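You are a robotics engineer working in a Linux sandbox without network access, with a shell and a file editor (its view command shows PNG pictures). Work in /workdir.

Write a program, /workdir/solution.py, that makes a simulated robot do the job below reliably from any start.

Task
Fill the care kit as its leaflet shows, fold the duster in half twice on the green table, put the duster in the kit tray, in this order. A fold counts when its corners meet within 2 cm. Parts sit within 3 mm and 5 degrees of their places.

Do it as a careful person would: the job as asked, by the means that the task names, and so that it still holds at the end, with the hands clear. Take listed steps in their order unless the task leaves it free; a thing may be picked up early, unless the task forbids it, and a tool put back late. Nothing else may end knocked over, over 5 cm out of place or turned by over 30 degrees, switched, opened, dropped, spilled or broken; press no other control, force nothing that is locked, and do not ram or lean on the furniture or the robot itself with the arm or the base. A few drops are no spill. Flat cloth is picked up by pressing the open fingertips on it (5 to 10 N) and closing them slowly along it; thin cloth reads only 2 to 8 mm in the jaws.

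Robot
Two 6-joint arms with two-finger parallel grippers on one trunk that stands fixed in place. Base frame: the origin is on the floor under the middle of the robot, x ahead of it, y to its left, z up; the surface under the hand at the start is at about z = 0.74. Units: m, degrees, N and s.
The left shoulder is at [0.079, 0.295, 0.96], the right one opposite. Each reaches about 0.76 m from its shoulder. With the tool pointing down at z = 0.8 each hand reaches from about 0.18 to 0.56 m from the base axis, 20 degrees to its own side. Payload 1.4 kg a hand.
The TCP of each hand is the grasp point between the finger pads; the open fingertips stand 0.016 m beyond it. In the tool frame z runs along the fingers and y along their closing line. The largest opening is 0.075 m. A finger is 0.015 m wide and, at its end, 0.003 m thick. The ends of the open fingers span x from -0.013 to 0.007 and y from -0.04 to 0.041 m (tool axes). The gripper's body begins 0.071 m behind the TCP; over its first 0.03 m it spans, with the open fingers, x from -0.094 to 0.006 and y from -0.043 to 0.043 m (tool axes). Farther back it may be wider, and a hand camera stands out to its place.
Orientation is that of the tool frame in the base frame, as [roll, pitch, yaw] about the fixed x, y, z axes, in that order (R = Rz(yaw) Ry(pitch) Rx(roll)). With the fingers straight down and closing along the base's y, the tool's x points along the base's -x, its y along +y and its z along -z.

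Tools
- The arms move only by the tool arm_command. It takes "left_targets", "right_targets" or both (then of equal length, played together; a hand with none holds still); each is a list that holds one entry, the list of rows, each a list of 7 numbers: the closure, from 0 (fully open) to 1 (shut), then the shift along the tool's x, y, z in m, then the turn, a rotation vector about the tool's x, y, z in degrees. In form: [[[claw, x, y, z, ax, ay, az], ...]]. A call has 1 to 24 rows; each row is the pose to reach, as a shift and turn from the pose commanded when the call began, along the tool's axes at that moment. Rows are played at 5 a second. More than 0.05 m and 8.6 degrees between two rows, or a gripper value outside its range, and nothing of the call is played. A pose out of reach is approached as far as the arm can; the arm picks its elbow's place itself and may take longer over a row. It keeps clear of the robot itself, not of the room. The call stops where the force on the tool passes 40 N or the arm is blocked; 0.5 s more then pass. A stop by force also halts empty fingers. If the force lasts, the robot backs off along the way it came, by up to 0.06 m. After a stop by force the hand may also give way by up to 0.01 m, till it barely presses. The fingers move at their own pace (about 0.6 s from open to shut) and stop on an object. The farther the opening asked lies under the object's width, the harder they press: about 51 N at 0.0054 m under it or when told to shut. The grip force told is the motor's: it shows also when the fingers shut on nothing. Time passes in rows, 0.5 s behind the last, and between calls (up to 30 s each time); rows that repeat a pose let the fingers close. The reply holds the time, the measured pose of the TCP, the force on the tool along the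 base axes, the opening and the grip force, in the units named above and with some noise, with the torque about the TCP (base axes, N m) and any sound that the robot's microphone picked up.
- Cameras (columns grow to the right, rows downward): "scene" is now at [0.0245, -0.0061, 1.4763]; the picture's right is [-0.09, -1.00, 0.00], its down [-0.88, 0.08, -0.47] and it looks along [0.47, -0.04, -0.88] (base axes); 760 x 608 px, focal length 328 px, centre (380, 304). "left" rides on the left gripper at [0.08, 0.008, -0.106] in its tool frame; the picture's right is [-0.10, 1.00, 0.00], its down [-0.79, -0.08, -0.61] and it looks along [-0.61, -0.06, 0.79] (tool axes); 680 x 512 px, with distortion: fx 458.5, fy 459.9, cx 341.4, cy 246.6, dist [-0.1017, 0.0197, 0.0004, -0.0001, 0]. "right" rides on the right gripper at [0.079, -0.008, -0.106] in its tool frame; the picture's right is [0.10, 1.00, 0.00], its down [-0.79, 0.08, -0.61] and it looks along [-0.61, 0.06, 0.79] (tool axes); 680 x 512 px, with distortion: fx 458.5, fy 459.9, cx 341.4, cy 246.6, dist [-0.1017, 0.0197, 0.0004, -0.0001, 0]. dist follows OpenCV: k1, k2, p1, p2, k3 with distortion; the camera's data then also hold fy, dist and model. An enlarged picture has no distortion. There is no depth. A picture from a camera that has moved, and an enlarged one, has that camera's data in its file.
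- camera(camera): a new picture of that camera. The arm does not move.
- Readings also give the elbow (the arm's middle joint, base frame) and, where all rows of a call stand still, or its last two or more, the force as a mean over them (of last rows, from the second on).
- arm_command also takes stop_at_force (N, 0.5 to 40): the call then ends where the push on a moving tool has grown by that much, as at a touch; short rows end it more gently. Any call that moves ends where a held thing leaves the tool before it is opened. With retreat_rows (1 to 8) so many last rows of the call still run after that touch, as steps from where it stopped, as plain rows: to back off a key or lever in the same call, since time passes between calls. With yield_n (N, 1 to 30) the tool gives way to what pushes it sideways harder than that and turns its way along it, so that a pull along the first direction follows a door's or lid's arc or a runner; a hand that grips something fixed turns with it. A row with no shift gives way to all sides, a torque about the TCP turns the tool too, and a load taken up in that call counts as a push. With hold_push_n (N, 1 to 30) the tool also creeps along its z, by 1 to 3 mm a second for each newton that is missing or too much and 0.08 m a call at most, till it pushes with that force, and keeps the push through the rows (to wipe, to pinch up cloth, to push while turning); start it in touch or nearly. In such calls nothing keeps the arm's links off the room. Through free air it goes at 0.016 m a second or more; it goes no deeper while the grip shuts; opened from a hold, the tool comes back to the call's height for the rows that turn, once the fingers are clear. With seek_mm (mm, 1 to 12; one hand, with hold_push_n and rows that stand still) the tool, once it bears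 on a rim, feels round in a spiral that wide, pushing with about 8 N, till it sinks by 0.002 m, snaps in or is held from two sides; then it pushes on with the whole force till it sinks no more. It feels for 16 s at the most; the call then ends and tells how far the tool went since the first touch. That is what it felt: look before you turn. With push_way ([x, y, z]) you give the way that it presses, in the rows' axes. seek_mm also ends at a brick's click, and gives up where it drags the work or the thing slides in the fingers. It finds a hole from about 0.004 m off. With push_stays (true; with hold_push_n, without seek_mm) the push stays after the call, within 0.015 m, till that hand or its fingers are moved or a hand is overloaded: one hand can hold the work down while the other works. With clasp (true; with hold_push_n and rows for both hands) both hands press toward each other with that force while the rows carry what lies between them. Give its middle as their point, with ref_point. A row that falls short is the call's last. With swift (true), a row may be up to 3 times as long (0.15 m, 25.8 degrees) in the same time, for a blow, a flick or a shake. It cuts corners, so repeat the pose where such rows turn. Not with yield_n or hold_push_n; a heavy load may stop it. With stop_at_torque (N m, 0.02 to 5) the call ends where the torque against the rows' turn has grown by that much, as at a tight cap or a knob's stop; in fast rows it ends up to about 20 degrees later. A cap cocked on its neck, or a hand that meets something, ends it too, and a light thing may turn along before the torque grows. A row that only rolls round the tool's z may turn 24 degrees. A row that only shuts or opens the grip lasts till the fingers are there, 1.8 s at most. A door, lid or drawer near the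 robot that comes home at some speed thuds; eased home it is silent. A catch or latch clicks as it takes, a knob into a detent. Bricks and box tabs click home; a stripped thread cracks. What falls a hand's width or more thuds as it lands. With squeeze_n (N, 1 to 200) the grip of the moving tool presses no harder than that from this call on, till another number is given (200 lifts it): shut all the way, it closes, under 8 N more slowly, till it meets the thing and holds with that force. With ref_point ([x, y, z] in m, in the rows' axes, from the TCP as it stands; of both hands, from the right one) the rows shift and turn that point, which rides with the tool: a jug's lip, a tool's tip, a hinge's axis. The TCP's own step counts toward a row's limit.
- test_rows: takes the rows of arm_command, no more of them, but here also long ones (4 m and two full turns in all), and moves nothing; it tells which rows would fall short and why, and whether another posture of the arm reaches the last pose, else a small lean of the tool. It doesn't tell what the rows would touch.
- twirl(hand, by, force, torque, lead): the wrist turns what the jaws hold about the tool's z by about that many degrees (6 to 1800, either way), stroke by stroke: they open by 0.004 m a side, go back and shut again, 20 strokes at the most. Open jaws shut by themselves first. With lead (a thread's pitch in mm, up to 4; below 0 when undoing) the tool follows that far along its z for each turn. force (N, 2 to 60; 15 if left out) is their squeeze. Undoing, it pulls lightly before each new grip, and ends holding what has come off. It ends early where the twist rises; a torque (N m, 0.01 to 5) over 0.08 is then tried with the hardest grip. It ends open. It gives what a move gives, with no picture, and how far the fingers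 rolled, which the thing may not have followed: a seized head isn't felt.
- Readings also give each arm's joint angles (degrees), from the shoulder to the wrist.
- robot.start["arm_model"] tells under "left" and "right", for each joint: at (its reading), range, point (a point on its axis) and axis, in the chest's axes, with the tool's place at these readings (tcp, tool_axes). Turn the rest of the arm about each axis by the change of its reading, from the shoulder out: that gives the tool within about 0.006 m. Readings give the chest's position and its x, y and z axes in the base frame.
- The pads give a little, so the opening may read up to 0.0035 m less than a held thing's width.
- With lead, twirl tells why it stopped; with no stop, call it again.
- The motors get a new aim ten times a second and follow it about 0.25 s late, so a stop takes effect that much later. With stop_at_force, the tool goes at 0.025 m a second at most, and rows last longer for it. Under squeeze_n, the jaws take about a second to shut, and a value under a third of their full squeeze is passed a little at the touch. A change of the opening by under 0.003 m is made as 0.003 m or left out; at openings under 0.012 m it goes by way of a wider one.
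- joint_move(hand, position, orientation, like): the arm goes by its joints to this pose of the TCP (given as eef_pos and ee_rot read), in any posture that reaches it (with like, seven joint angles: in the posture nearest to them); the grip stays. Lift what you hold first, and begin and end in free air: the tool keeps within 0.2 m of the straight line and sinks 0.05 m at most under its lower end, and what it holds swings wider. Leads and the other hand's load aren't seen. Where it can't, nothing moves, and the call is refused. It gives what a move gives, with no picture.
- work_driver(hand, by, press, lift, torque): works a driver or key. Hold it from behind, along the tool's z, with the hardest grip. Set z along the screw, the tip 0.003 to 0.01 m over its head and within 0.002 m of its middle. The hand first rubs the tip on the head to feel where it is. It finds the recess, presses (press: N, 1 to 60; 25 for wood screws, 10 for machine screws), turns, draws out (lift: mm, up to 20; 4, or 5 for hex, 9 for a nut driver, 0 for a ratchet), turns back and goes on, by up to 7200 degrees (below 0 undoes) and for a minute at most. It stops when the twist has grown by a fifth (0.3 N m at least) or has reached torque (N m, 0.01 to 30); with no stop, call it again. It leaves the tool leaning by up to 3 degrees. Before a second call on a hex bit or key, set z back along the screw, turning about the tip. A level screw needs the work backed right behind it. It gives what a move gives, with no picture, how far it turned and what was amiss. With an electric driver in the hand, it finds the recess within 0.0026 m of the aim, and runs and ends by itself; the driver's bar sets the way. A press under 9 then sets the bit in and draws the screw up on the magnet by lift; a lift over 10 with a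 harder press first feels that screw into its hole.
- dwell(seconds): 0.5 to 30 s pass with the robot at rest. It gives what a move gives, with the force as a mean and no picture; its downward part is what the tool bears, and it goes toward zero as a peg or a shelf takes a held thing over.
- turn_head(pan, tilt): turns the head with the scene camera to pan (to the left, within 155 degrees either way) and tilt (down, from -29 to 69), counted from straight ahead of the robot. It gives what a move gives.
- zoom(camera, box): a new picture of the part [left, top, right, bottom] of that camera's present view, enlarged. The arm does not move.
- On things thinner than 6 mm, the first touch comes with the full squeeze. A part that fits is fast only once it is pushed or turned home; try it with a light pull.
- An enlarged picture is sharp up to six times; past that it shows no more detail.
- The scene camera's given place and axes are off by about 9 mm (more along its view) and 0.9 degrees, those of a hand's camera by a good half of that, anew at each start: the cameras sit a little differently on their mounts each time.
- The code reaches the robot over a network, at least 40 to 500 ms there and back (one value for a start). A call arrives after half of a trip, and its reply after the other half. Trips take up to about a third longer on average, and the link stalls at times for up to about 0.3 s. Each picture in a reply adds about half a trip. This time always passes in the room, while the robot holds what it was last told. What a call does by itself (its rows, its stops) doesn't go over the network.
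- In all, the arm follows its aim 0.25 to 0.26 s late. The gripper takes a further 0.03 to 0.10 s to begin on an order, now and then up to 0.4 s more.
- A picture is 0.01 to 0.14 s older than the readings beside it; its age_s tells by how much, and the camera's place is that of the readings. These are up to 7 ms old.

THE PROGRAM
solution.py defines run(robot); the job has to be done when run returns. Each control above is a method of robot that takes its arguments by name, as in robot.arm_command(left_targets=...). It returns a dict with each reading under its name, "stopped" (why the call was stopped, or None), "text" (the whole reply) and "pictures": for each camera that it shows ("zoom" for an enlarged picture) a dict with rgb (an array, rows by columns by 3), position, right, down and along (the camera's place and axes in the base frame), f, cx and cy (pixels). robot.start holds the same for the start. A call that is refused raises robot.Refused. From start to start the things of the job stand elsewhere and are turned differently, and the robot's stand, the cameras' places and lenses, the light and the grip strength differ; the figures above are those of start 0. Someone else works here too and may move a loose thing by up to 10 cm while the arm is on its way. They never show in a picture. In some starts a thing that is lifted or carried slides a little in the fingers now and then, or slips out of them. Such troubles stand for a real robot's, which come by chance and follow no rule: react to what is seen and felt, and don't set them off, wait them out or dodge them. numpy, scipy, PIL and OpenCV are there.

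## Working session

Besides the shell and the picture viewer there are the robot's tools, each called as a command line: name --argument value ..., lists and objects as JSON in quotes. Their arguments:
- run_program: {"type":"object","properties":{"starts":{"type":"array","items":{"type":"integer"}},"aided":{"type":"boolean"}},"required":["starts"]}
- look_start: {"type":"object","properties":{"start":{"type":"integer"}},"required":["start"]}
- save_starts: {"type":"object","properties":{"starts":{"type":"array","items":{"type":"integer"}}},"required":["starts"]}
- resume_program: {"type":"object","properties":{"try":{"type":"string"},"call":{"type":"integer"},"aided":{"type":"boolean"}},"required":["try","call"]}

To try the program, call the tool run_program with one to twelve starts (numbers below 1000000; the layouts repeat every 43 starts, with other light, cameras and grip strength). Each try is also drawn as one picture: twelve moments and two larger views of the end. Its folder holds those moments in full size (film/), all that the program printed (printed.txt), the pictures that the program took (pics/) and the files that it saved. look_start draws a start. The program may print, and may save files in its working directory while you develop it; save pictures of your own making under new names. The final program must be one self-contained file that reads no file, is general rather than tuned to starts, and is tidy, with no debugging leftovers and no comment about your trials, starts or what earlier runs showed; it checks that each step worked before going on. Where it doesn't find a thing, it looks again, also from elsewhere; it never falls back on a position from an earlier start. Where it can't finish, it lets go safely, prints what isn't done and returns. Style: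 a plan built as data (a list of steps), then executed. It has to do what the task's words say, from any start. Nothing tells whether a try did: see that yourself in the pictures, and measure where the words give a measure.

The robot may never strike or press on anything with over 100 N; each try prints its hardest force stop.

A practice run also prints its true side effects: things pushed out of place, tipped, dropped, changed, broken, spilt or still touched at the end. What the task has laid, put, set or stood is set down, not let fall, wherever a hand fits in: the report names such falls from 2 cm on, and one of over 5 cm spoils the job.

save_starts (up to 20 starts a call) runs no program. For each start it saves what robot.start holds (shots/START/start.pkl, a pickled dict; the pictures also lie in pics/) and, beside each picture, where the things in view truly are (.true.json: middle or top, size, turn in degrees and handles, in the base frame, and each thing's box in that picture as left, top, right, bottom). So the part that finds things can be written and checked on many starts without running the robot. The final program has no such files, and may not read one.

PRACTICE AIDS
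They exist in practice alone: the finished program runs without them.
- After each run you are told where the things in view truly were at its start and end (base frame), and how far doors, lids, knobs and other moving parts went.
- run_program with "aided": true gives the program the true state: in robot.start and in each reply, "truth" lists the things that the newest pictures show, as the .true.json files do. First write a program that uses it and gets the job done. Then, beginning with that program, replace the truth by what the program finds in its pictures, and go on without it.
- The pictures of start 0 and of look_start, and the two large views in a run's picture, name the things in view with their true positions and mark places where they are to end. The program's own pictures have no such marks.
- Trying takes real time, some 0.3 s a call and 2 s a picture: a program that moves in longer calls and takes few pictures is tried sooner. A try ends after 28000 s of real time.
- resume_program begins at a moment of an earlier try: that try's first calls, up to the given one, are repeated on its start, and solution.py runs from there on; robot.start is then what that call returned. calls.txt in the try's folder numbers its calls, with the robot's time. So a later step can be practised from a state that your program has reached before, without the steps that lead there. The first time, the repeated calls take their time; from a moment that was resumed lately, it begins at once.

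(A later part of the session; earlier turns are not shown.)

```bash
cd /workdir && cat src/d_things.py src/e_arm.py
```

```text
# ---------------------------------------------------------------- table and duster

TABLE_SIZE = np.array([0.616, 0.897])
TABLE_TONE = np.array([-0.12, -0.12])
DUSTER_SIDE = 0.323
DUSTER_Z = TABLE_Z + 0.001


def colour_cast(view):
    """The camera's colour cast, judged by the green table top."""
    pixels = np.stack(np.meshgrid(*(np.arange(0, n, 4) for n in view.size)), -1)
    level, red, blue = view.tones[::4, ::4].transpose(2, 0, 1)
    spot = view.on_plane(pixels, TABLE_Z)
    table = ((np.abs(spot[..., 0] - 0.53) < 0.3) & (np.abs(spot[..., 1]) < 0.55) & (level > 4.2)
             & (np.abs(red + blue + 0.26) < 0.09) & (np.abs(red - blue - 0.03) < 0.25))
    if table.sum() < 50:
        return np.zeros(2)
    return np.array([np.median(red[table]), np.median(blue[table])]) - TABLE_TONE


def greenness(view):
    """About 1 on the green table, lit or in shadow, and 0 on everything else."""
    red, blue = view.tones[..., 1], view.tones[..., 2]
    return np.clip((-red - blue - 0.09) / 0.1, 0, 1) * np.clip((0.22 - red + blue) / 0.1, 0, 1)


def yellowness(view):
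    """About 1 on the yellow duster and 0 on the table, the tray and the robot."""
    red, blue = view.tones[..., 1], view.tones[..., 2]
    return np.clip((-blue - 0.27) / 0.14, 0, 1) * np.clip((-red - blue - 0.27) / 0.1, 0, 1)


def table_corners(place):
    signs = np.array([[-1, 1], [-1, -1], [1, -1], [1, 1]])
    corners = np.c_[signs * TABLE_SIZE / 2, np.zeros(4)] @ about_z(np.degrees(place[2])).T
    return corners + (place[0], place[1], TABLE_Z)


def table_edges(place, near_side=True):
    c = table_corners(place)
    return joined([segment(c[i], c[(i + 1) % 4], 80) for i in range(0 if near_side else 1, 4)])


def find_table(view):
    """The table's middle and turn, roughly, or None."""
    cell, best = 0.005, (0.25, None)
    inner, outer = (np.round((TABLE_SIZE + grown) / cell / 2).astype(int) * 2 for grown in (0.0, 0.06))
    band = np.pad(np.pad(np.zeros(inner - 12), 6, constant_values=1), 6, constant_values=-1).astype(np.float32)
    grid = np.stack(np.meshgrid(np.arange(-0.1, 1.3, cell), np.arange(-0.9, 0.9, cell), [TABLE_Z], indexing="ij"), -1)[:, :, 0]
    for turn in range(-20, 21, 2):
        spots = grid @ about_z(turn).T
        score = cv2.matchTemplate(sample(greenness(view), view.project(spots))[..., 0], band, cv2.TM_CCORR)
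        score /= (band > 0).sum()
        if score.max() > best[0]:
            row, column = np.array(np.unravel_index(score.argmax(), score.shape)) + outer // 2
            best = score.max(), np.r_[spots[row, column, :2], np.radians(turn)]
    return best[1]


def fit_table(wide, close, place):
    """Lays the table's rim on its pictures. Returns the table's place and the scene camera's mounting error.

    The robot's stand may hide the near side, so that side counts only at the end, and only where it agrees.
    """
    mean = np.r_[np.zeros(6), place]
    sigma = np.r_[0.005, 0.005, 0.009, [0.009] * 3, 0.1, 0.1, 0.1]
    x, green = mean, {id(view): greenness(view) for view in [wide] + close}
    for views, reach, near_side in (([wide], 9, False), ([wide], 4, False), (close, 6, False), (close, 3, False),
                                    (close, 5, True), (close, 3, True)):
        points, tangents = table_edges(x[6:], near_side)
        seen = []
        for view in views:
            edges = find_edges(view.nudged(x), points, tangents, reach, green[id(view)] * 100)
            sides = edges.pixels[:, None] + edges.normals[:, None] * np.array([-7, -4, 4, 7])[:, None]
            across = sample(green[id(view)], sides)[..., 0] if len(sides) else np.zeros((0, 4))
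            clean = (across[:, :2].min(1) > 0.7) & (across[:, 2:].max(1) < 0.4)
            seen.append((view, Edges(*(part[clean] for part in edges))))

        def residuals(x):
            points = table_edges(x[6:], near_side)[0]
            return np.concatenate([misfit(view.nudged(x), points, edges) for view, edges in seen])

        x = solve(residuals, x, mean, sigma, reach / 3)[0]
    return x[6:], x[:6], int((np.abs(residuals(x)) < 1).sum())


def duster_rim(view, z=DUSTER_Z):
    """The duster's outline on the table, anticlockwise with a point every 4 mm, or None."""
    mask = cv2.morphologyEx((yellowness(view) > 0.5).astype(np.uint8), cv2.MORPH_OPEN, np.ones((3, 3)))
    pixels = border(mask)
    if len(pixels) < 100:
        return None
    points = ndimage.gaussian_filter1d(view.on_plane(pixels, z), 2, axis=0, mode="wrap")
    way = np.r_[0, np.cumsum(norm(np.diff(points, axis=0)))]
    points = np.stack([np.interp(np.arange(0, way[-1], 0.004), way, c) for c in points.T], 1)
    tangents = unit(np.roll(points, -1, 0) - np.roll(points, 1, 0))
    edges = find_edges(view, points, tangents, 3)
    points[edges.index] = view.on_plane(edges.pixels, z)
    return points, tangents



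def duster_corners(rim):
    """The four corners on an outline: near left, near right, far right, far left."""
    points = rim[0]
    turn = (cv2.minAreaRect((points[:, :2] * 1000).astype(np.float32))[2] + 45) % 90 - 45
    corners = []
    for way in (135, 225, 315, 45):
        tip = (points @ about_z(turn + way)[:, 0]).argmax()
        sides = [points[(tip + sign * np.arange(2, 7)) % len(points), :2] for sign in (-1, 1)]
        normals = np.array([np.linalg.svd(side - side.mean(0))[2][1] for side in sides])
        offsets = [normal @ (side.mean(0) - points[tip, :2]) for normal, side in zip(normals, sides)]
        step = np.linalg.lstsq(normals, offsets, rcond=0.3)[0]
        corners.append(points[tip] + np.r_[step, 0.0] * (norm(step) < 0.006))
    return np.array(corners)


def fingertip_pixels(view, expected):
    """Where the two dark fingertips end in a picture that has the duster behind them, or None."""
    level, tips = view.smooth.max(2), []
    for column, row in expected.astype(int):
        left, top = max(column - 110, 0), max(row - 110, 0)
        window = level[top:row + 130, left:column + 110]
        dark, light = np.percentile(window, 3), np.median(window[:40])
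        rows, columns = np.nonzero(largest_patch(window < (2 * dark + light) / 3))
        if light < 1.7 * dark or len(rows) < 500 or rows.min() < 5:
            return None
        tips.append([left + columns[rows <= rows.min() + 4].mean(), top + rows.min() - 1.0])
    return np.array(tips)


def contrast(view):
    """The picture as colour more than brightness, so that shadows count for little."""
    return view.tones * np.float32([25, 150, 150])


def fit_edges(view, prior, edges, free, least=40):
    """The nudge that lays known edges on a picture and its covariance, or None if too few of them match."""
    colours = contrast(view)
    wander = view.focal[0] * np.sqrt(np.trace(prior[3:, 3:]) + np.trace(prior[:3, :3]) / 0.3 ** 2)
    x = np.zeros(6)
    if wander > 15:
        shift = best_shift(view, *edges, min(3 * wander, 90), colours, free)
        x[3:5] = shift[::-1] * (1, -1) / view.focal
    for reach in [r for r in (20, 13, 9) if r < 2 * wander] + [6, 4, 3]:
        found = find_edges(view.nudged(x), *edges, reach, colours if reach > 4 else None, free)
        x, spread = solve(lambda x: misfit(view.nudged(x), edges[0], found), x, np.zeros(6), prior, reach / 3)
    matching = (np.abs(misfit(view.nudged(x), edges[0], found)) < 1.2).sum()
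    if matching < max(least, 0.6 * len(found.index)):
        return None
    return x, np.linalg.inv((np.linalg.inv(spread) + 7 * np.linalg.inv(prior)) / 8)


# ---------------------------------------------------------------- the arms

WIDEST = 0.075
WRIST = np.array([-0.044, 0.0, -0.1663])
UPPER_ARM, FOREARM, WRIST_LINK, SHOULDER_OUT = 0.264, 0.2522, 0.074, 0.02
FINGERTIP = np.array([0.003, 0.0, 0.016])
TIP_CORNERS = np.array([[0.005, -0.0392, 0.016], [0.005, 0.0392, 0.016]])
# A finger's sections from its tip back: z, thickness, and x of its two edges.
FINGER = np.array([[0.016, 0.0035, -0.003, 0.006], [0.011, 0.0045, -0.008, 0.006],
                   [-0.010, 0.0085, -0.022, 0.006], [-0.054, 0.025, -0.052, 0.006], [-0.071, 0.027, -0.066, 0.006]])

# What the readings leave out, and how large each part of it may be.
JOINTS, SAG, BASE_SHIFT, BASE_TURN, LINKS, MOUNT = (slice(a, b) for a, b in
                                                    ((0, 6), (6, 9), (9, 12), (12, 15), (15, 18), (18, 24)))
BIAS_SPREAD = np.r_[0.012, 0.025, 0.025, 0.045, 0.035, 0.035, 0.035, 0.06, 0.1,
                    0.014, 0.01, 0.005, 0.007, 0.014, 0.007, [0.002] * 3, [0.004] * 3, [0.007] * 3]
PLAY = np.diag(np.r_[[0.0006] * 3, [0.002] * 3] ** 2)


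def finger_points(opening, side):
    """Points all over one finger, in the tool frame."""
    z = np.r_[np.arange(0.016, -0.02, -0.004), np.arange(-0.02, -0.072, -0.0085)]
    thick, back, front = (np.interp(-z, -FINGER[:, 0], column) for column in FINGER.T[1:])
    return np.vstack([np.c_[back + (front - back) * a, side * (opening / 2 + thick * b), z]
                      for a in np.linspace(0, 1, 6) for b in (0, 1)])


def box_points(low, high, pitch=0.012):
    return np.stack(np.meshgrid(*(np.linspace(a, b, 2 + int((b - a) / pitch)) for a, b in zip(low, high))), -1).reshape(-1, 3)


class Arm:
    """One arm. Its readings are some degrees off, so it learns their bias from what its camera sees."""

    def __init__(self, name, start):
        self.name, self.side = name, 1 if name == "left" else -1
        self.base = np.array([0.06, 0.3 * self.side, 0.96])
        self.bias, self.doubt = np.zeros(len(BIAS_SPREAD)), np.diag(BIAS_SPREAD ** 2)
        self.opening = WIDEST
        self.update(start)

    def update(self, reply):
        angles = reply[self.name + "_ee_rot"]
        self.reading = Pose(np.array(reply[self.name + "_eef_pos"], float),
                            Rotation.from_euler("xyz", angles, degrees=True).as_matrix())
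        self.width, self.squeeze = reply[self.name + "_gripper_width"], reply[self.name + "_grasp_force"]
        self.force = np.array(reply[self.name + "_ft_force"], float)

    def skeleton(self, reading):
        """Shoulder, elbow, the two wrist joints, and the axis that the arm bends about."""
        wrist = reading.outward(WRIST)
        ahead = unit(flat(wrist - self.base))
        across = np.cross(UP, ahead)
        pitch = wrist - WRIST_LINK * unit(reading.axes[:, 2] - across * (reading.axes[:, 2] @ across))
        shoulder = self.base + SHOULDER_OUT * ahead
        span, line = norm(pitch - shoulder), unit(pitch - shoulder)
        along = (span ** 2 + UPPER_ARM ** 2 - FOREARM ** 2) / (2 * span)
        elbow = shoulder + line * along + np.cross(line, across) * np.sqrt(max(UPPER_ARM ** 2 - along ** 2, 0.0))
        return shoulder, elbow, pitch, wrist, across

    def true(self, reading, bias=None):
        """Where the tool is when it reads so."""
        bias = self.bias if bias is None else bias
        *chain, across = self.skeleton(reading)
        links = unit(np.diff(chain, axis=0))
        axes = UP, across, across, across, np.cross(across, links[2]), reading.axes[:, 2]
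        weight = reading.outward([-0.03, 0.0, -0.11])
        turns = bias[JOINTS].copy()
        turns[1:4] += bias[SAG] * ((weight - chain[:3]) @ np.cross(across, UP))
        pose = reading.shifted(bias[LINKS] @ links)
        for point, axis, turn in reversed(list(zip([self.base, *chain, chain[3]], axes, turns))):
            pose = pose.turned_about(point, turned(axis * turn))
        return pose.turned_about(self.base, turned(bias[BASE_TURN])).shifted(bias[BASE_SHIFT])

    def aim(self, pose):
        """What the tool has to read to be at a pose."""
        reading = pose
        for _ in range(3):
            got = self.true(reading)
            reading = Pose(reading.at + pose.at - got.at, pose.axes @ got.axes.T @ reading.axes)
        return reading

    @property
    def pose(self):
        return self.true(self.reading)

    def leeway(self, pose):
        """How far a pose is inside the arm's limits, a degree of a joint counting as 2 mm. Below 0 it is outside."""
        reading = self.aim(pose)
        shoulder, elbow, pitch, wrist, across = self.skeleton(reading)
        link, forearm, span = unit(wrist - pitch), unit(pitch - elbow), norm(pitch - shoulder)
        bend = np.degrees(np.arctan2(np.cross(forearm, link) @ across, forearm @ link))
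        roll = np.degrees(np.arccos(np.clip(reading.axes[:, 0] @ np.cross(across, link), -1, 1)))
        return min(UPPER_ARM + FOREARM - span, span - 0.13, norm(flat(wrist - self.base)) - 0.09,
                   0.002 * (88 - abs(bend - 13.8)), 0.002 * (118 - roll))

    def reaches(self, pose, spare=0.01):
        return self.leeway(pose) > spare

    def drawn_in(self, pose):
        """The pose, moved toward the arm's base as far as its reach requires."""
        inward = unit(flat(self.base - pose.at))
        nearer = (pose.shifted(inward * way) for way in np.arange(0, 0.2, 0.004))
        return next((p for p in nearer if self.reaches(p)), pose)

    def heading_to(self, point):
        return bearing(point - self.base)

    def camera(self, view, bias):
        """Where the camera was that took a picture at the present reading."""
        tool = self.true(self.reading, bias)
        axes = tool.axes @ turned(bias[MOUNT][3:]) @ self.reading.axes.T @ view.axes
        return Pose(tool.outward(self.reading.inward(view.eye) + bias[MOUNT][:3]), axes)

    def free_of_hand(self, view):
        """1 where the picture shows the room, 0 where it may show the hand itself."""
        free, pose = np.ones(view.size[::-1], np.float32), self.pose
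        shapes = [finger_points(self.width, side) for side in (-1, 1)]
        for shape in shapes + [box_points((-0.09, -0.068, -0.085), (0.008, 0.068, -0.062))]:
            hull = cv2.convexHull(np.round(view.project(pose.outward(shape))).astype(np.int32))
            cv2.fillConvexPoly(free, hull, 0.0)
            cv2.polylines(free, [hull], True, 0.0, int(6 * view.pixels_per_mm(pose.at)))
        return free

    def learn_tips(self, view, pixels):
        """Takes in where the corners of the open fingertips appear in a picture."""
        def residuals(bias):
            corners = self.true(self.reading, bias).outward(TIP_CORNERS)
            return (view.placed(*self.camera(view, bias)).project(corners) - pixels).ravel()

        for scale in (40.0, 8.0):
            bias = solve(residuals, self.bias, self.bias, self.doubt, scale, 8)[0]
        self.bias, self.doubt = solve(residuals, bias, self.bias, self.doubt, 1.5)

    def learn(self, view, fit):
        """Takes in a picture of known things and returns it in its true place, or None if they don't match.

        `fit` gets the picture where it should be and the covariance of that; it returns a nudge and its covariance.
        """
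        expected = self.camera(view, self.bias)
        slope = slopes(lambda bias: expected.gap(self.camera(view, bias)), self.bias, np.eye(len(self.bias)) * 0.01) / 0.01
        prior = slope @ self.doubt @ slope.T + PLAY
        view = view.placed(*expected)
        found = fit(view, prior)
        if found is None or found[0] @ np.linalg.solve(prior, found[0]) > 60:
            return None
        gain = self.doubt @ slope.T @ np.linalg.inv(prior)
        self.bias = self.bias + gain @ found[0]
        self.doubt = self.doubt - gain @ (prior - found[1]) @ gain.T
        return view.nudged(found[0])


# ---------------------------------------------------------------- moving and looking

ROWS_A_CALL = 24
TRAVEL_Z = 0.88


def row_count(start, end, step, degrees):
    gap = start.gap(end)
    return int(max(norm(gap[:3]) / step, np.degrees(norm(gap[3:])) / degrees)) + 1


class Trouble(Exception):
    """Something that the job needs has not worked."""


class Body:
    """The robot's controls, in true poses."""

    def __init__(self, robot):
        self.robot = robot
        self.left, self.right = self.arms = Arm("left", robot.start), Arm("right", robot.start)
        self.stopped = None

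    def call(self, control, **arguments):
        reply = getattr(self.robot, control)(**arguments)
        for arm in self.arms:
            arm.update(reply)
        self.stopped = reply["stopped"]
        return reply["text"]

    def picture(self, camera, box=None):
        if box is None:
            return self.robot.camera(camera=camera)["pictures"][camera]
        return self.robot.zoom(camera=camera, box=[int(v) for v in box])["pictures"]["zoom"]

    def play(self, rows, limp=False, **options):
        """Plays, for each arm, rows of (reading, opening). Returns whether they ran to their end.

        A limp load may seem to leave the jaws while it shifts in them; then the rows go on.
        """
        while any(rows.values()):
            limits = (0.1, 18) if options.get("swift") else (0.045, 8)
            lead_in = max(row_count(arm.reading, steps[0][0], *limits) for arm, steps in rows.items())
            targets = {}
            for arm, steps in rows.items():
                steps[:1] = [(arm.reading.toward(steps[0][0], (i + 1) / lead_in), steps[0][1]) for i in range(lead_in)]
                gaps = [(arm.reading.gap(reading), opening) for reading, opening in steps[:ROWS_A_CALL]]
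                targets[arm.name + "_targets"] = [[[float(1 - opening / WIDEST), *gap[:3].tolist(), *np.degrees(gap[3:]).tolist()]
                                                   for gap, opening in gaps]]
            last = re.search(r"stopped in row (\d+)", self.call("arm_command", **targets, **options))
            played = max(int(last[1]), 1) if last else ROWS_A_CALL
            for arm, steps in rows.items():
                arm.opening = steps[:played][-1][1]
                del steps[:played]
            if self.stopped and not (limp and "left the tool" in self.stopped):
                return False
        return True

    def rows_through(self, paths, step, degrees=6.5, before=None):
        """Rows that take each arm through its poses in straight lines, the arms in step with each other."""
        rows = before or {arm: [] for arm in paths}
        for poses in zip(*paths.values()):
            legs = {arm: (rows[arm][-1][0] if rows[arm] else arm.reading, arm.aim(pose)) for arm, pose in zip(paths, poses)}
            count = max(row_count(a, b, step, degrees) for a, b in legs.values())
            for arm, (a, b) in legs.items():
                rows[arm] += [(a.toward(b, (i + 1) / count), arm.opening) for i in range(count)]
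        return rows

    def move(self, paths, step=0.03, **options):
        return self.play(self.rows_through(paths, step), **options)

    def settle(self, poses, within=0.001, tries=3):
        """Corrects what the soft joints have left of a move."""
        for _ in range(tries):
            gaps = {arm: arm.pose.gap(pose) for arm, pose in poses.items()}
            off = {arm: [poses[arm]] for arm, gap in gaps.items() if norm(gap[:3]) + 0.06 * norm(gap[3:]) > within}
            if not off or not self.move(off, step=0.01):
                return

    def grip(self, arms, opening, rows=1, **options):
        steps = {arm: [(arm.reading, w) for w in np.linspace(arm.opening, opening, rows + 1)[1:]] for arm in arms}
        return self.play(steps, **options)

    def travel(self, arm, pose, height=TRAVEL_Z):
        """Goes up, over everything on the table, and down to a pose. The wrist never rolls round by its back."""
        start, end = arm.pose.raised_to(height), pose.raised_to(height)
        ring = min(0.25, *(norm(flat(p.at - arm.base)) for p in (start, end)))
        swings = [arm.heading_to(p.at) for p in (start, end)]
        rolls = [(bearing(np.cross(p.axes[:, 1], UP)) - swing + 180) % 360 - 180 for p, swing in zip((start, end), swings)]
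        upright = [Pose(p.at, about_z(-swing - roll) @ p.axes) for p, swing, roll in zip((start, end), swings, rolls)]
        path = []
        for share in np.linspace(0, 1, 5):
            at, axes = upright[0].toward(upright[1], share)
            at = at + unit(flat(at - arm.base)) * max(0.0, ring - norm(flat(at - arm.base)))
            path.append(arm.drawn_in(Pose(at, about_z(arm.heading_to(at) + np.interp(share, (0, 1), rolls)) @ axes)))
        rows = self.rows_through({arm: path[:1] * 2}, 0.04)
        rows = self.rows_through({arm: path[1:] + path[-1:]}, 0.08, 15, rows)
        if not self.play(self.rows_through({arm: [pose]}, 0.03, before=rows), swift=True):
            raise Trouble(f"the {arm.name} arm was stopped on its way: {self.stopped}")

    def park(self, arm):
        """Takes an arm aside, out of the head's view of the table."""
        pose = Pose(arm.base + (0.07, 0.26 * arm.side, 0.02), attitude(75 * arm.side, 0))
        if norm(arm.pose.at - pose.at) > 0.05:
            self.travel(arm, pose)


def leaning(arm, tool_point, at, turn=0.0, least=0, most=56):
    """The least leaning pose within reach that brings a point of the tool to a place, or None."""
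    for lean in range(least, most + 1, 2):
        pose = placing(tool_point, at, attitude(arm.heading_to(at) + turn, lean))
        if arm.reaches(pose):
            return pose
    return None
```

```bash
cd /workdir && cat src/g_cell.py dev/devx.py mk.sh v.sh
```

```text
# ---------------------------------------------------------------- the workplace

HEAD_TILT = 54
# Where each hand looks at the duster from: ahead and outward of its middle, height, turn and lean.
SIGHTS = ((-0.10, 0.04, 0.97, 0, 0), (-0.03, 0.0, 0.93, 35, 10), (-0.14, 0.10, 0.89, 0, 28), (0.03, 0.10, 0.90, -30, 20),
          (0.08, 0.03, 0.88, 0, 30), (-0.06, -0.10, 0.88, 0, 14), (-0.10, 0.02, 0.88, -35, 4))


class Cell(Body):
    """The robot with what it knows of its table."""

    def __init__(self, robot):
        super().__init__(robot)
        self.head = self.table = self.rim = None
        self.mount, self.casts = np.zeros(6), {}

    def from_head(self, at=None, half_width=0.28):
        """A picture from the head, whole or enlarged about a point."""
        box = None
        if at is not None:
            half = np.array([1.0, 0.8]) * half_width * 1000 * self.head.pixels_per_mm(at)
            middle = np.clip(self.head.project(at), half, self.head.size - half)
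            box = np.r_[middle - half, middle + half]
        return View(self.picture("scene", box), self.casts["scene"]).nudged(self.mount)

    def from_hand(self, arm, box=None):
        """A picture from a hand, in the place that its readings give."""
        return View(self.picture(arm.name, box), self.casts.get(arm.name, (0.0, 0.0)))

    def survey_table(self):
        for arm in self.arms:
            self.park(arm)
        for pan, tilt in ((0, HEAD_TILT), (0, HEAD_TILT + 8), (10, HEAD_TILT), (-10, HEAD_TILT)):
            self.call("turn_head", pan=pan, tilt=tilt)
            picture = self.picture("scene")
            self.casts["scene"] = colour_cast(View(picture))
            self.head, self.mount = View(picture, self.casts["scene"]), np.zeros(6)
            place = find_table(self.head)
            if place is None:
                continue
            close = [self.from_head(at_height(place, TABLE_Z) + (x, y, 0)) for x in (-0.16, 0.16) for y in (0.25, -0.25)]
            self.table, self.mount, matching = fit_table(self.head, close, place)
            if matching > 120:
                self.head = self.head.nudged(self.mount)
                return
        raise Trouble("the green table was not found")

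    def survey_duster(self):
        rim = duster_rim(self.from_head())
        if rim is None:
            raise Trouble("the duster was not found")
        self.rim = duster_rim(self.from_head(rim[0].mean(0), 0.27))

    def landmarks(self):
        points, tangents = table_edges(self.table)
        open_side = (points[:, 0] < self.table[0]) | (points[:, 1] > self.table[1] + 0.2)
        return joined([self.rim, (points[open_side], tangents[open_side])])

    def sight(self, arm):
        """A picture from a hand, from which its arm learns where it truly is. None if nothing known is in it."""
        return arm.learn(self.from_hand(arm),
                         lambda view, prior: fit_edges(view, prior, self.landmarks(), arm.free_of_hand(view)))

    def find_fingertips(self, arm):
        middle = self.rim[0].mean(0)
        for height, back in ((0.88, 0.08), (0.91, 0.1), (0.86, 0.04)):
            self.travel(arm, leaning(arm, np.zeros(3), at_height(middle - back * unit(flat(middle - arm.base)), height)))
            view = self.from_hand(arm, (150, 66, 530, 352))
            pixels = fingertip_pixels(view, view.project(arm.reading.outward(TIP_CORNERS)))
            if pixels is not None:
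                return arm.learn_tips(view, pixels)
        raise Trouble(f"the {arm.name} fingertips could not be made out")

    def calibrate(self, arm):
        self.grip([arm], WIDEST)
        self.find_fingertips(arm)
        middle, seen = flat(self.rim[0].mean(0)), 0
        for ahead, outward, height, turn, lean in SIGHTS:
            pose = leaning(arm, np.zeros(3), middle + (ahead, outward * arm.side, height), turn * arm.side, lean)
            if pose is not None:
                self.travel(arm, pose)
                seen += self.sight(arm) is not None
        self.park(arm)
        if seen < 4:
            raise Trouble(f"the {arm.name} hand's camera did not recognise the table")


import pickle, time
np.set_printoptions(precision=3,suppress=True,linewidth=170)
LAY={0: [0.423, 0.032, 0.535, -0.02], 1: [0.499, -0.004, 0.585, -0.07], 2: [0.413, 0.119, 0.535, 0.08], 3: [0.499, 0.02, 0.585, -0.02], 4: [0.439, 0.134, 0.535, 0.08], 5: [0.474, 0.029, 0.585, -0.02], 6: [0.479, 0.073, 0.585, 0.03], 7: [0.445, -0.034, 0.535, -0.07], 8: [0.434, 0.024, 0.535, -0.02], 9: [0.51, 0.149, 0.585, 0.08], 10: [0.489, 0.084, 0.585, 0.03], 11: [0.488, -0.079, 0.585, -0.12], 12: [0.475, -0.006, 0.585, -0.07], 13: [0.467, 0.133, 0.585, 0.08], 14: [0.537, 0.109, 0.635, 0.03], 15: [0.488, 0.064, 0.585, 0.03], 16: [0.4, 0.08, 0.485, 0.03], 17: [0.524, 0.063, 0.635, 0.03], 18: [0.504, 0.03, 0.585, -0.02], 19: [0.426, -0.011, 0.535, -0.07], 20: [0.42, 0.011, 0.535, -0.02], 21: [0.408, 0.133, 0.535, 0.08], 22: [0.378, 0.077, 0.485, 0.03], 23: [0.506, -0.032, 0.585, -0.07], 24: [0.457, 0.019, 0.585, -0.02], 25: [0.465, 0.018, 0.585, -0.02], 26: [0.427, -0.013, 0.535, -0.07], 27: [0.459, -0.087, 0.585, -0.12], 28: [0.435, 0.049, 0.535, -0.02], 29: [0.549, 0.019, 0.635, -0.02], 30: [0.452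, 0.068, 0.535, 0.03], 31: [0.47, -0.03, 0.585, -0.07], 32: [0.539, 0.084, 0.635, 0.03], 33: [0.536, -0.031, 0.635, -0.07], 34: [0.5, 0.069, 0.585, 0.03], 35: [0.533, 0.014, 0.635, -0.02], 36: [0.497, 0.062, 0.585, 0.03], 37: [0.484, 0.116, 0.585, 0.03], 38: [0.487, 0.066, 0.585, 0.03], 39: [0.503, 0.123, 0.585, 0.08], 40: [0.422, -0.031, 0.535, -0.07], 41: [0.469, 0.074, 0.585, 0.03], 42: [0.528, 0.115, 0.635, 0.08]}
def layout(robot):
    T=robot.start['truth']; k=[t for t in T if t['name']=='duster'][0]['centre'][:2]+[t for t in T if t['name']=='green table'][0]['top'][:2]
    return min(LAY,key=lambda s:norm(np.subtract(LAY[s],k)))
def to_map(c,P):
    t=c.true_table; return (np.array(P,float)-[t[0],t[1],0])@about_z(np.degrees(c.table[2])).T+[c.table[0],c.table[1],0]
def setup(robot,arms=(0,1)):
    c=Cell(robot); c.true_table=[t for t in robot.start['truth'] if t['name']=='green table'][0]['top']
    c.survey_table(); c.survey_duster()
    for i in arms: c.calibrate(c.arms[i])
    return c
def shot(c,at,w=0.25):
    half=np.array([1,.8])*w*1000*c.head.pixels_per_mm(at); m=c.head.project(at)
    return c.robot.zoom(camera='scene',box=[int(v) for v in np.r_[m-half,m+half]])['truth']
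def cloth(c,tag,at=None,w=.25):
    T=shot(c,c.rim[0].mean(0) if at is None else at,w); t=[t for t in T if t['name']=='duster'][0]; C=to_map(c,t['own_corners'])
    open('tags.txt','a').write(f"{tag.replace(' ','_')} {c.robot.pics}\n")
    print(tag,(C*1e3-[0,0,740]).round().astype(int).tolist(),'top',t['top_z'],'open',t['lies_open']); return C
def mm(v): return (np.asarray(v)*1e3).round(1).tolist()
import builtins, traceback
_log=open('log.txt','w')
def print(*a): builtins.print(*a,file=_log,flush=True)
class Proxy:
    def __init__(s,r): s.r=r; s.start=r.start; s.Refused=r.Refused; s.f=open('replies.txt','w'); s.n=0; s.pics=0
    def __getattr__(s,name):
        def call(**k):
            r=getattr(s.r,name)(**k); s.n+=1; s.pics+=name in('camera','zoom')
            s.f.write(f"#{s.n} {name} { {a:(len(b[0]) if 'targets' in a else b) for a,b in k.items()} }\n")
            if name not in('camera','zoom'): s.f.write(r['text']+'\n')
            s.f.flush(); return r
        return call
def run(robot):
    t0=time.time()
    try: experiment(Proxy(robot))
    except Exception: print(traceback.format_exc()[-600:])
    print('real',round(time.time()-t0))
def dump(c,name):
    c.call('dwell',seconds=.5); print('DUMP',name,c.robot.n)
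    slim=lambda v:{k:x for k,x in v.__dict__.items() if k not in('rgb','smooth','tones')}
    pickle.dump(dict(arms=[(a.bias,a.doubt,a.opening) for a in c.arms],head=slim(c.head),rest={k:v for k,v in c.__dict__.items() if k not in('robot','left','right','arms','head')}),open(name+'.pkl','wb'))
def restore(robot,path):
    S=pickle.load(open(path,'rb')); c=Cell(robot); c.__dict__.update(S['rest']); c.head=object.__new__(View); c.head.__dict__.update(S['head'])
    for a,(b,d,o) in zip(c.arms,S['arms']): a.bias,a.doubt,a.opening=b,d,o
    return c
def next_job():
    import json; Q=json.load(open('/workdir/dev/queue.json')); json.dump(Q[1:],open('/workdir/dev/queue.json','w')); print('JOB',Q[0]); return Q[0]
def cached(robot,s,run='033',name='fold2'):
    c=restore(robot,f'/workdir/runs/{run}_start{s}/{name}.pkl'); c.left.opening=c.right.opening=WIDEST
    c.park(c.left); c.park(c.right); c.call('turn_head',pan=0,tilt=HEAD_TILT); return c
#!/bin/sh
cd /workdir; cat src/*.py dev/devx.py "$@" > solution.py; python3 -m py_compile solution.py
#!/bin/sh
# v.sh run from-pattern drop-pattern
for d in /workdir/runs/$1_start*; do echo "== ${d##*start}"; sed -n "/$2/,\$p" $d/log.txt | grep -v "^real\|^DUMP${3:+\\|$3}" | cut -c1-200; grep -h "out of reach\|stopped in" $d/replies.txt | grep -v "left the tool" | cut -c1-130 | head -3; done; date
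```

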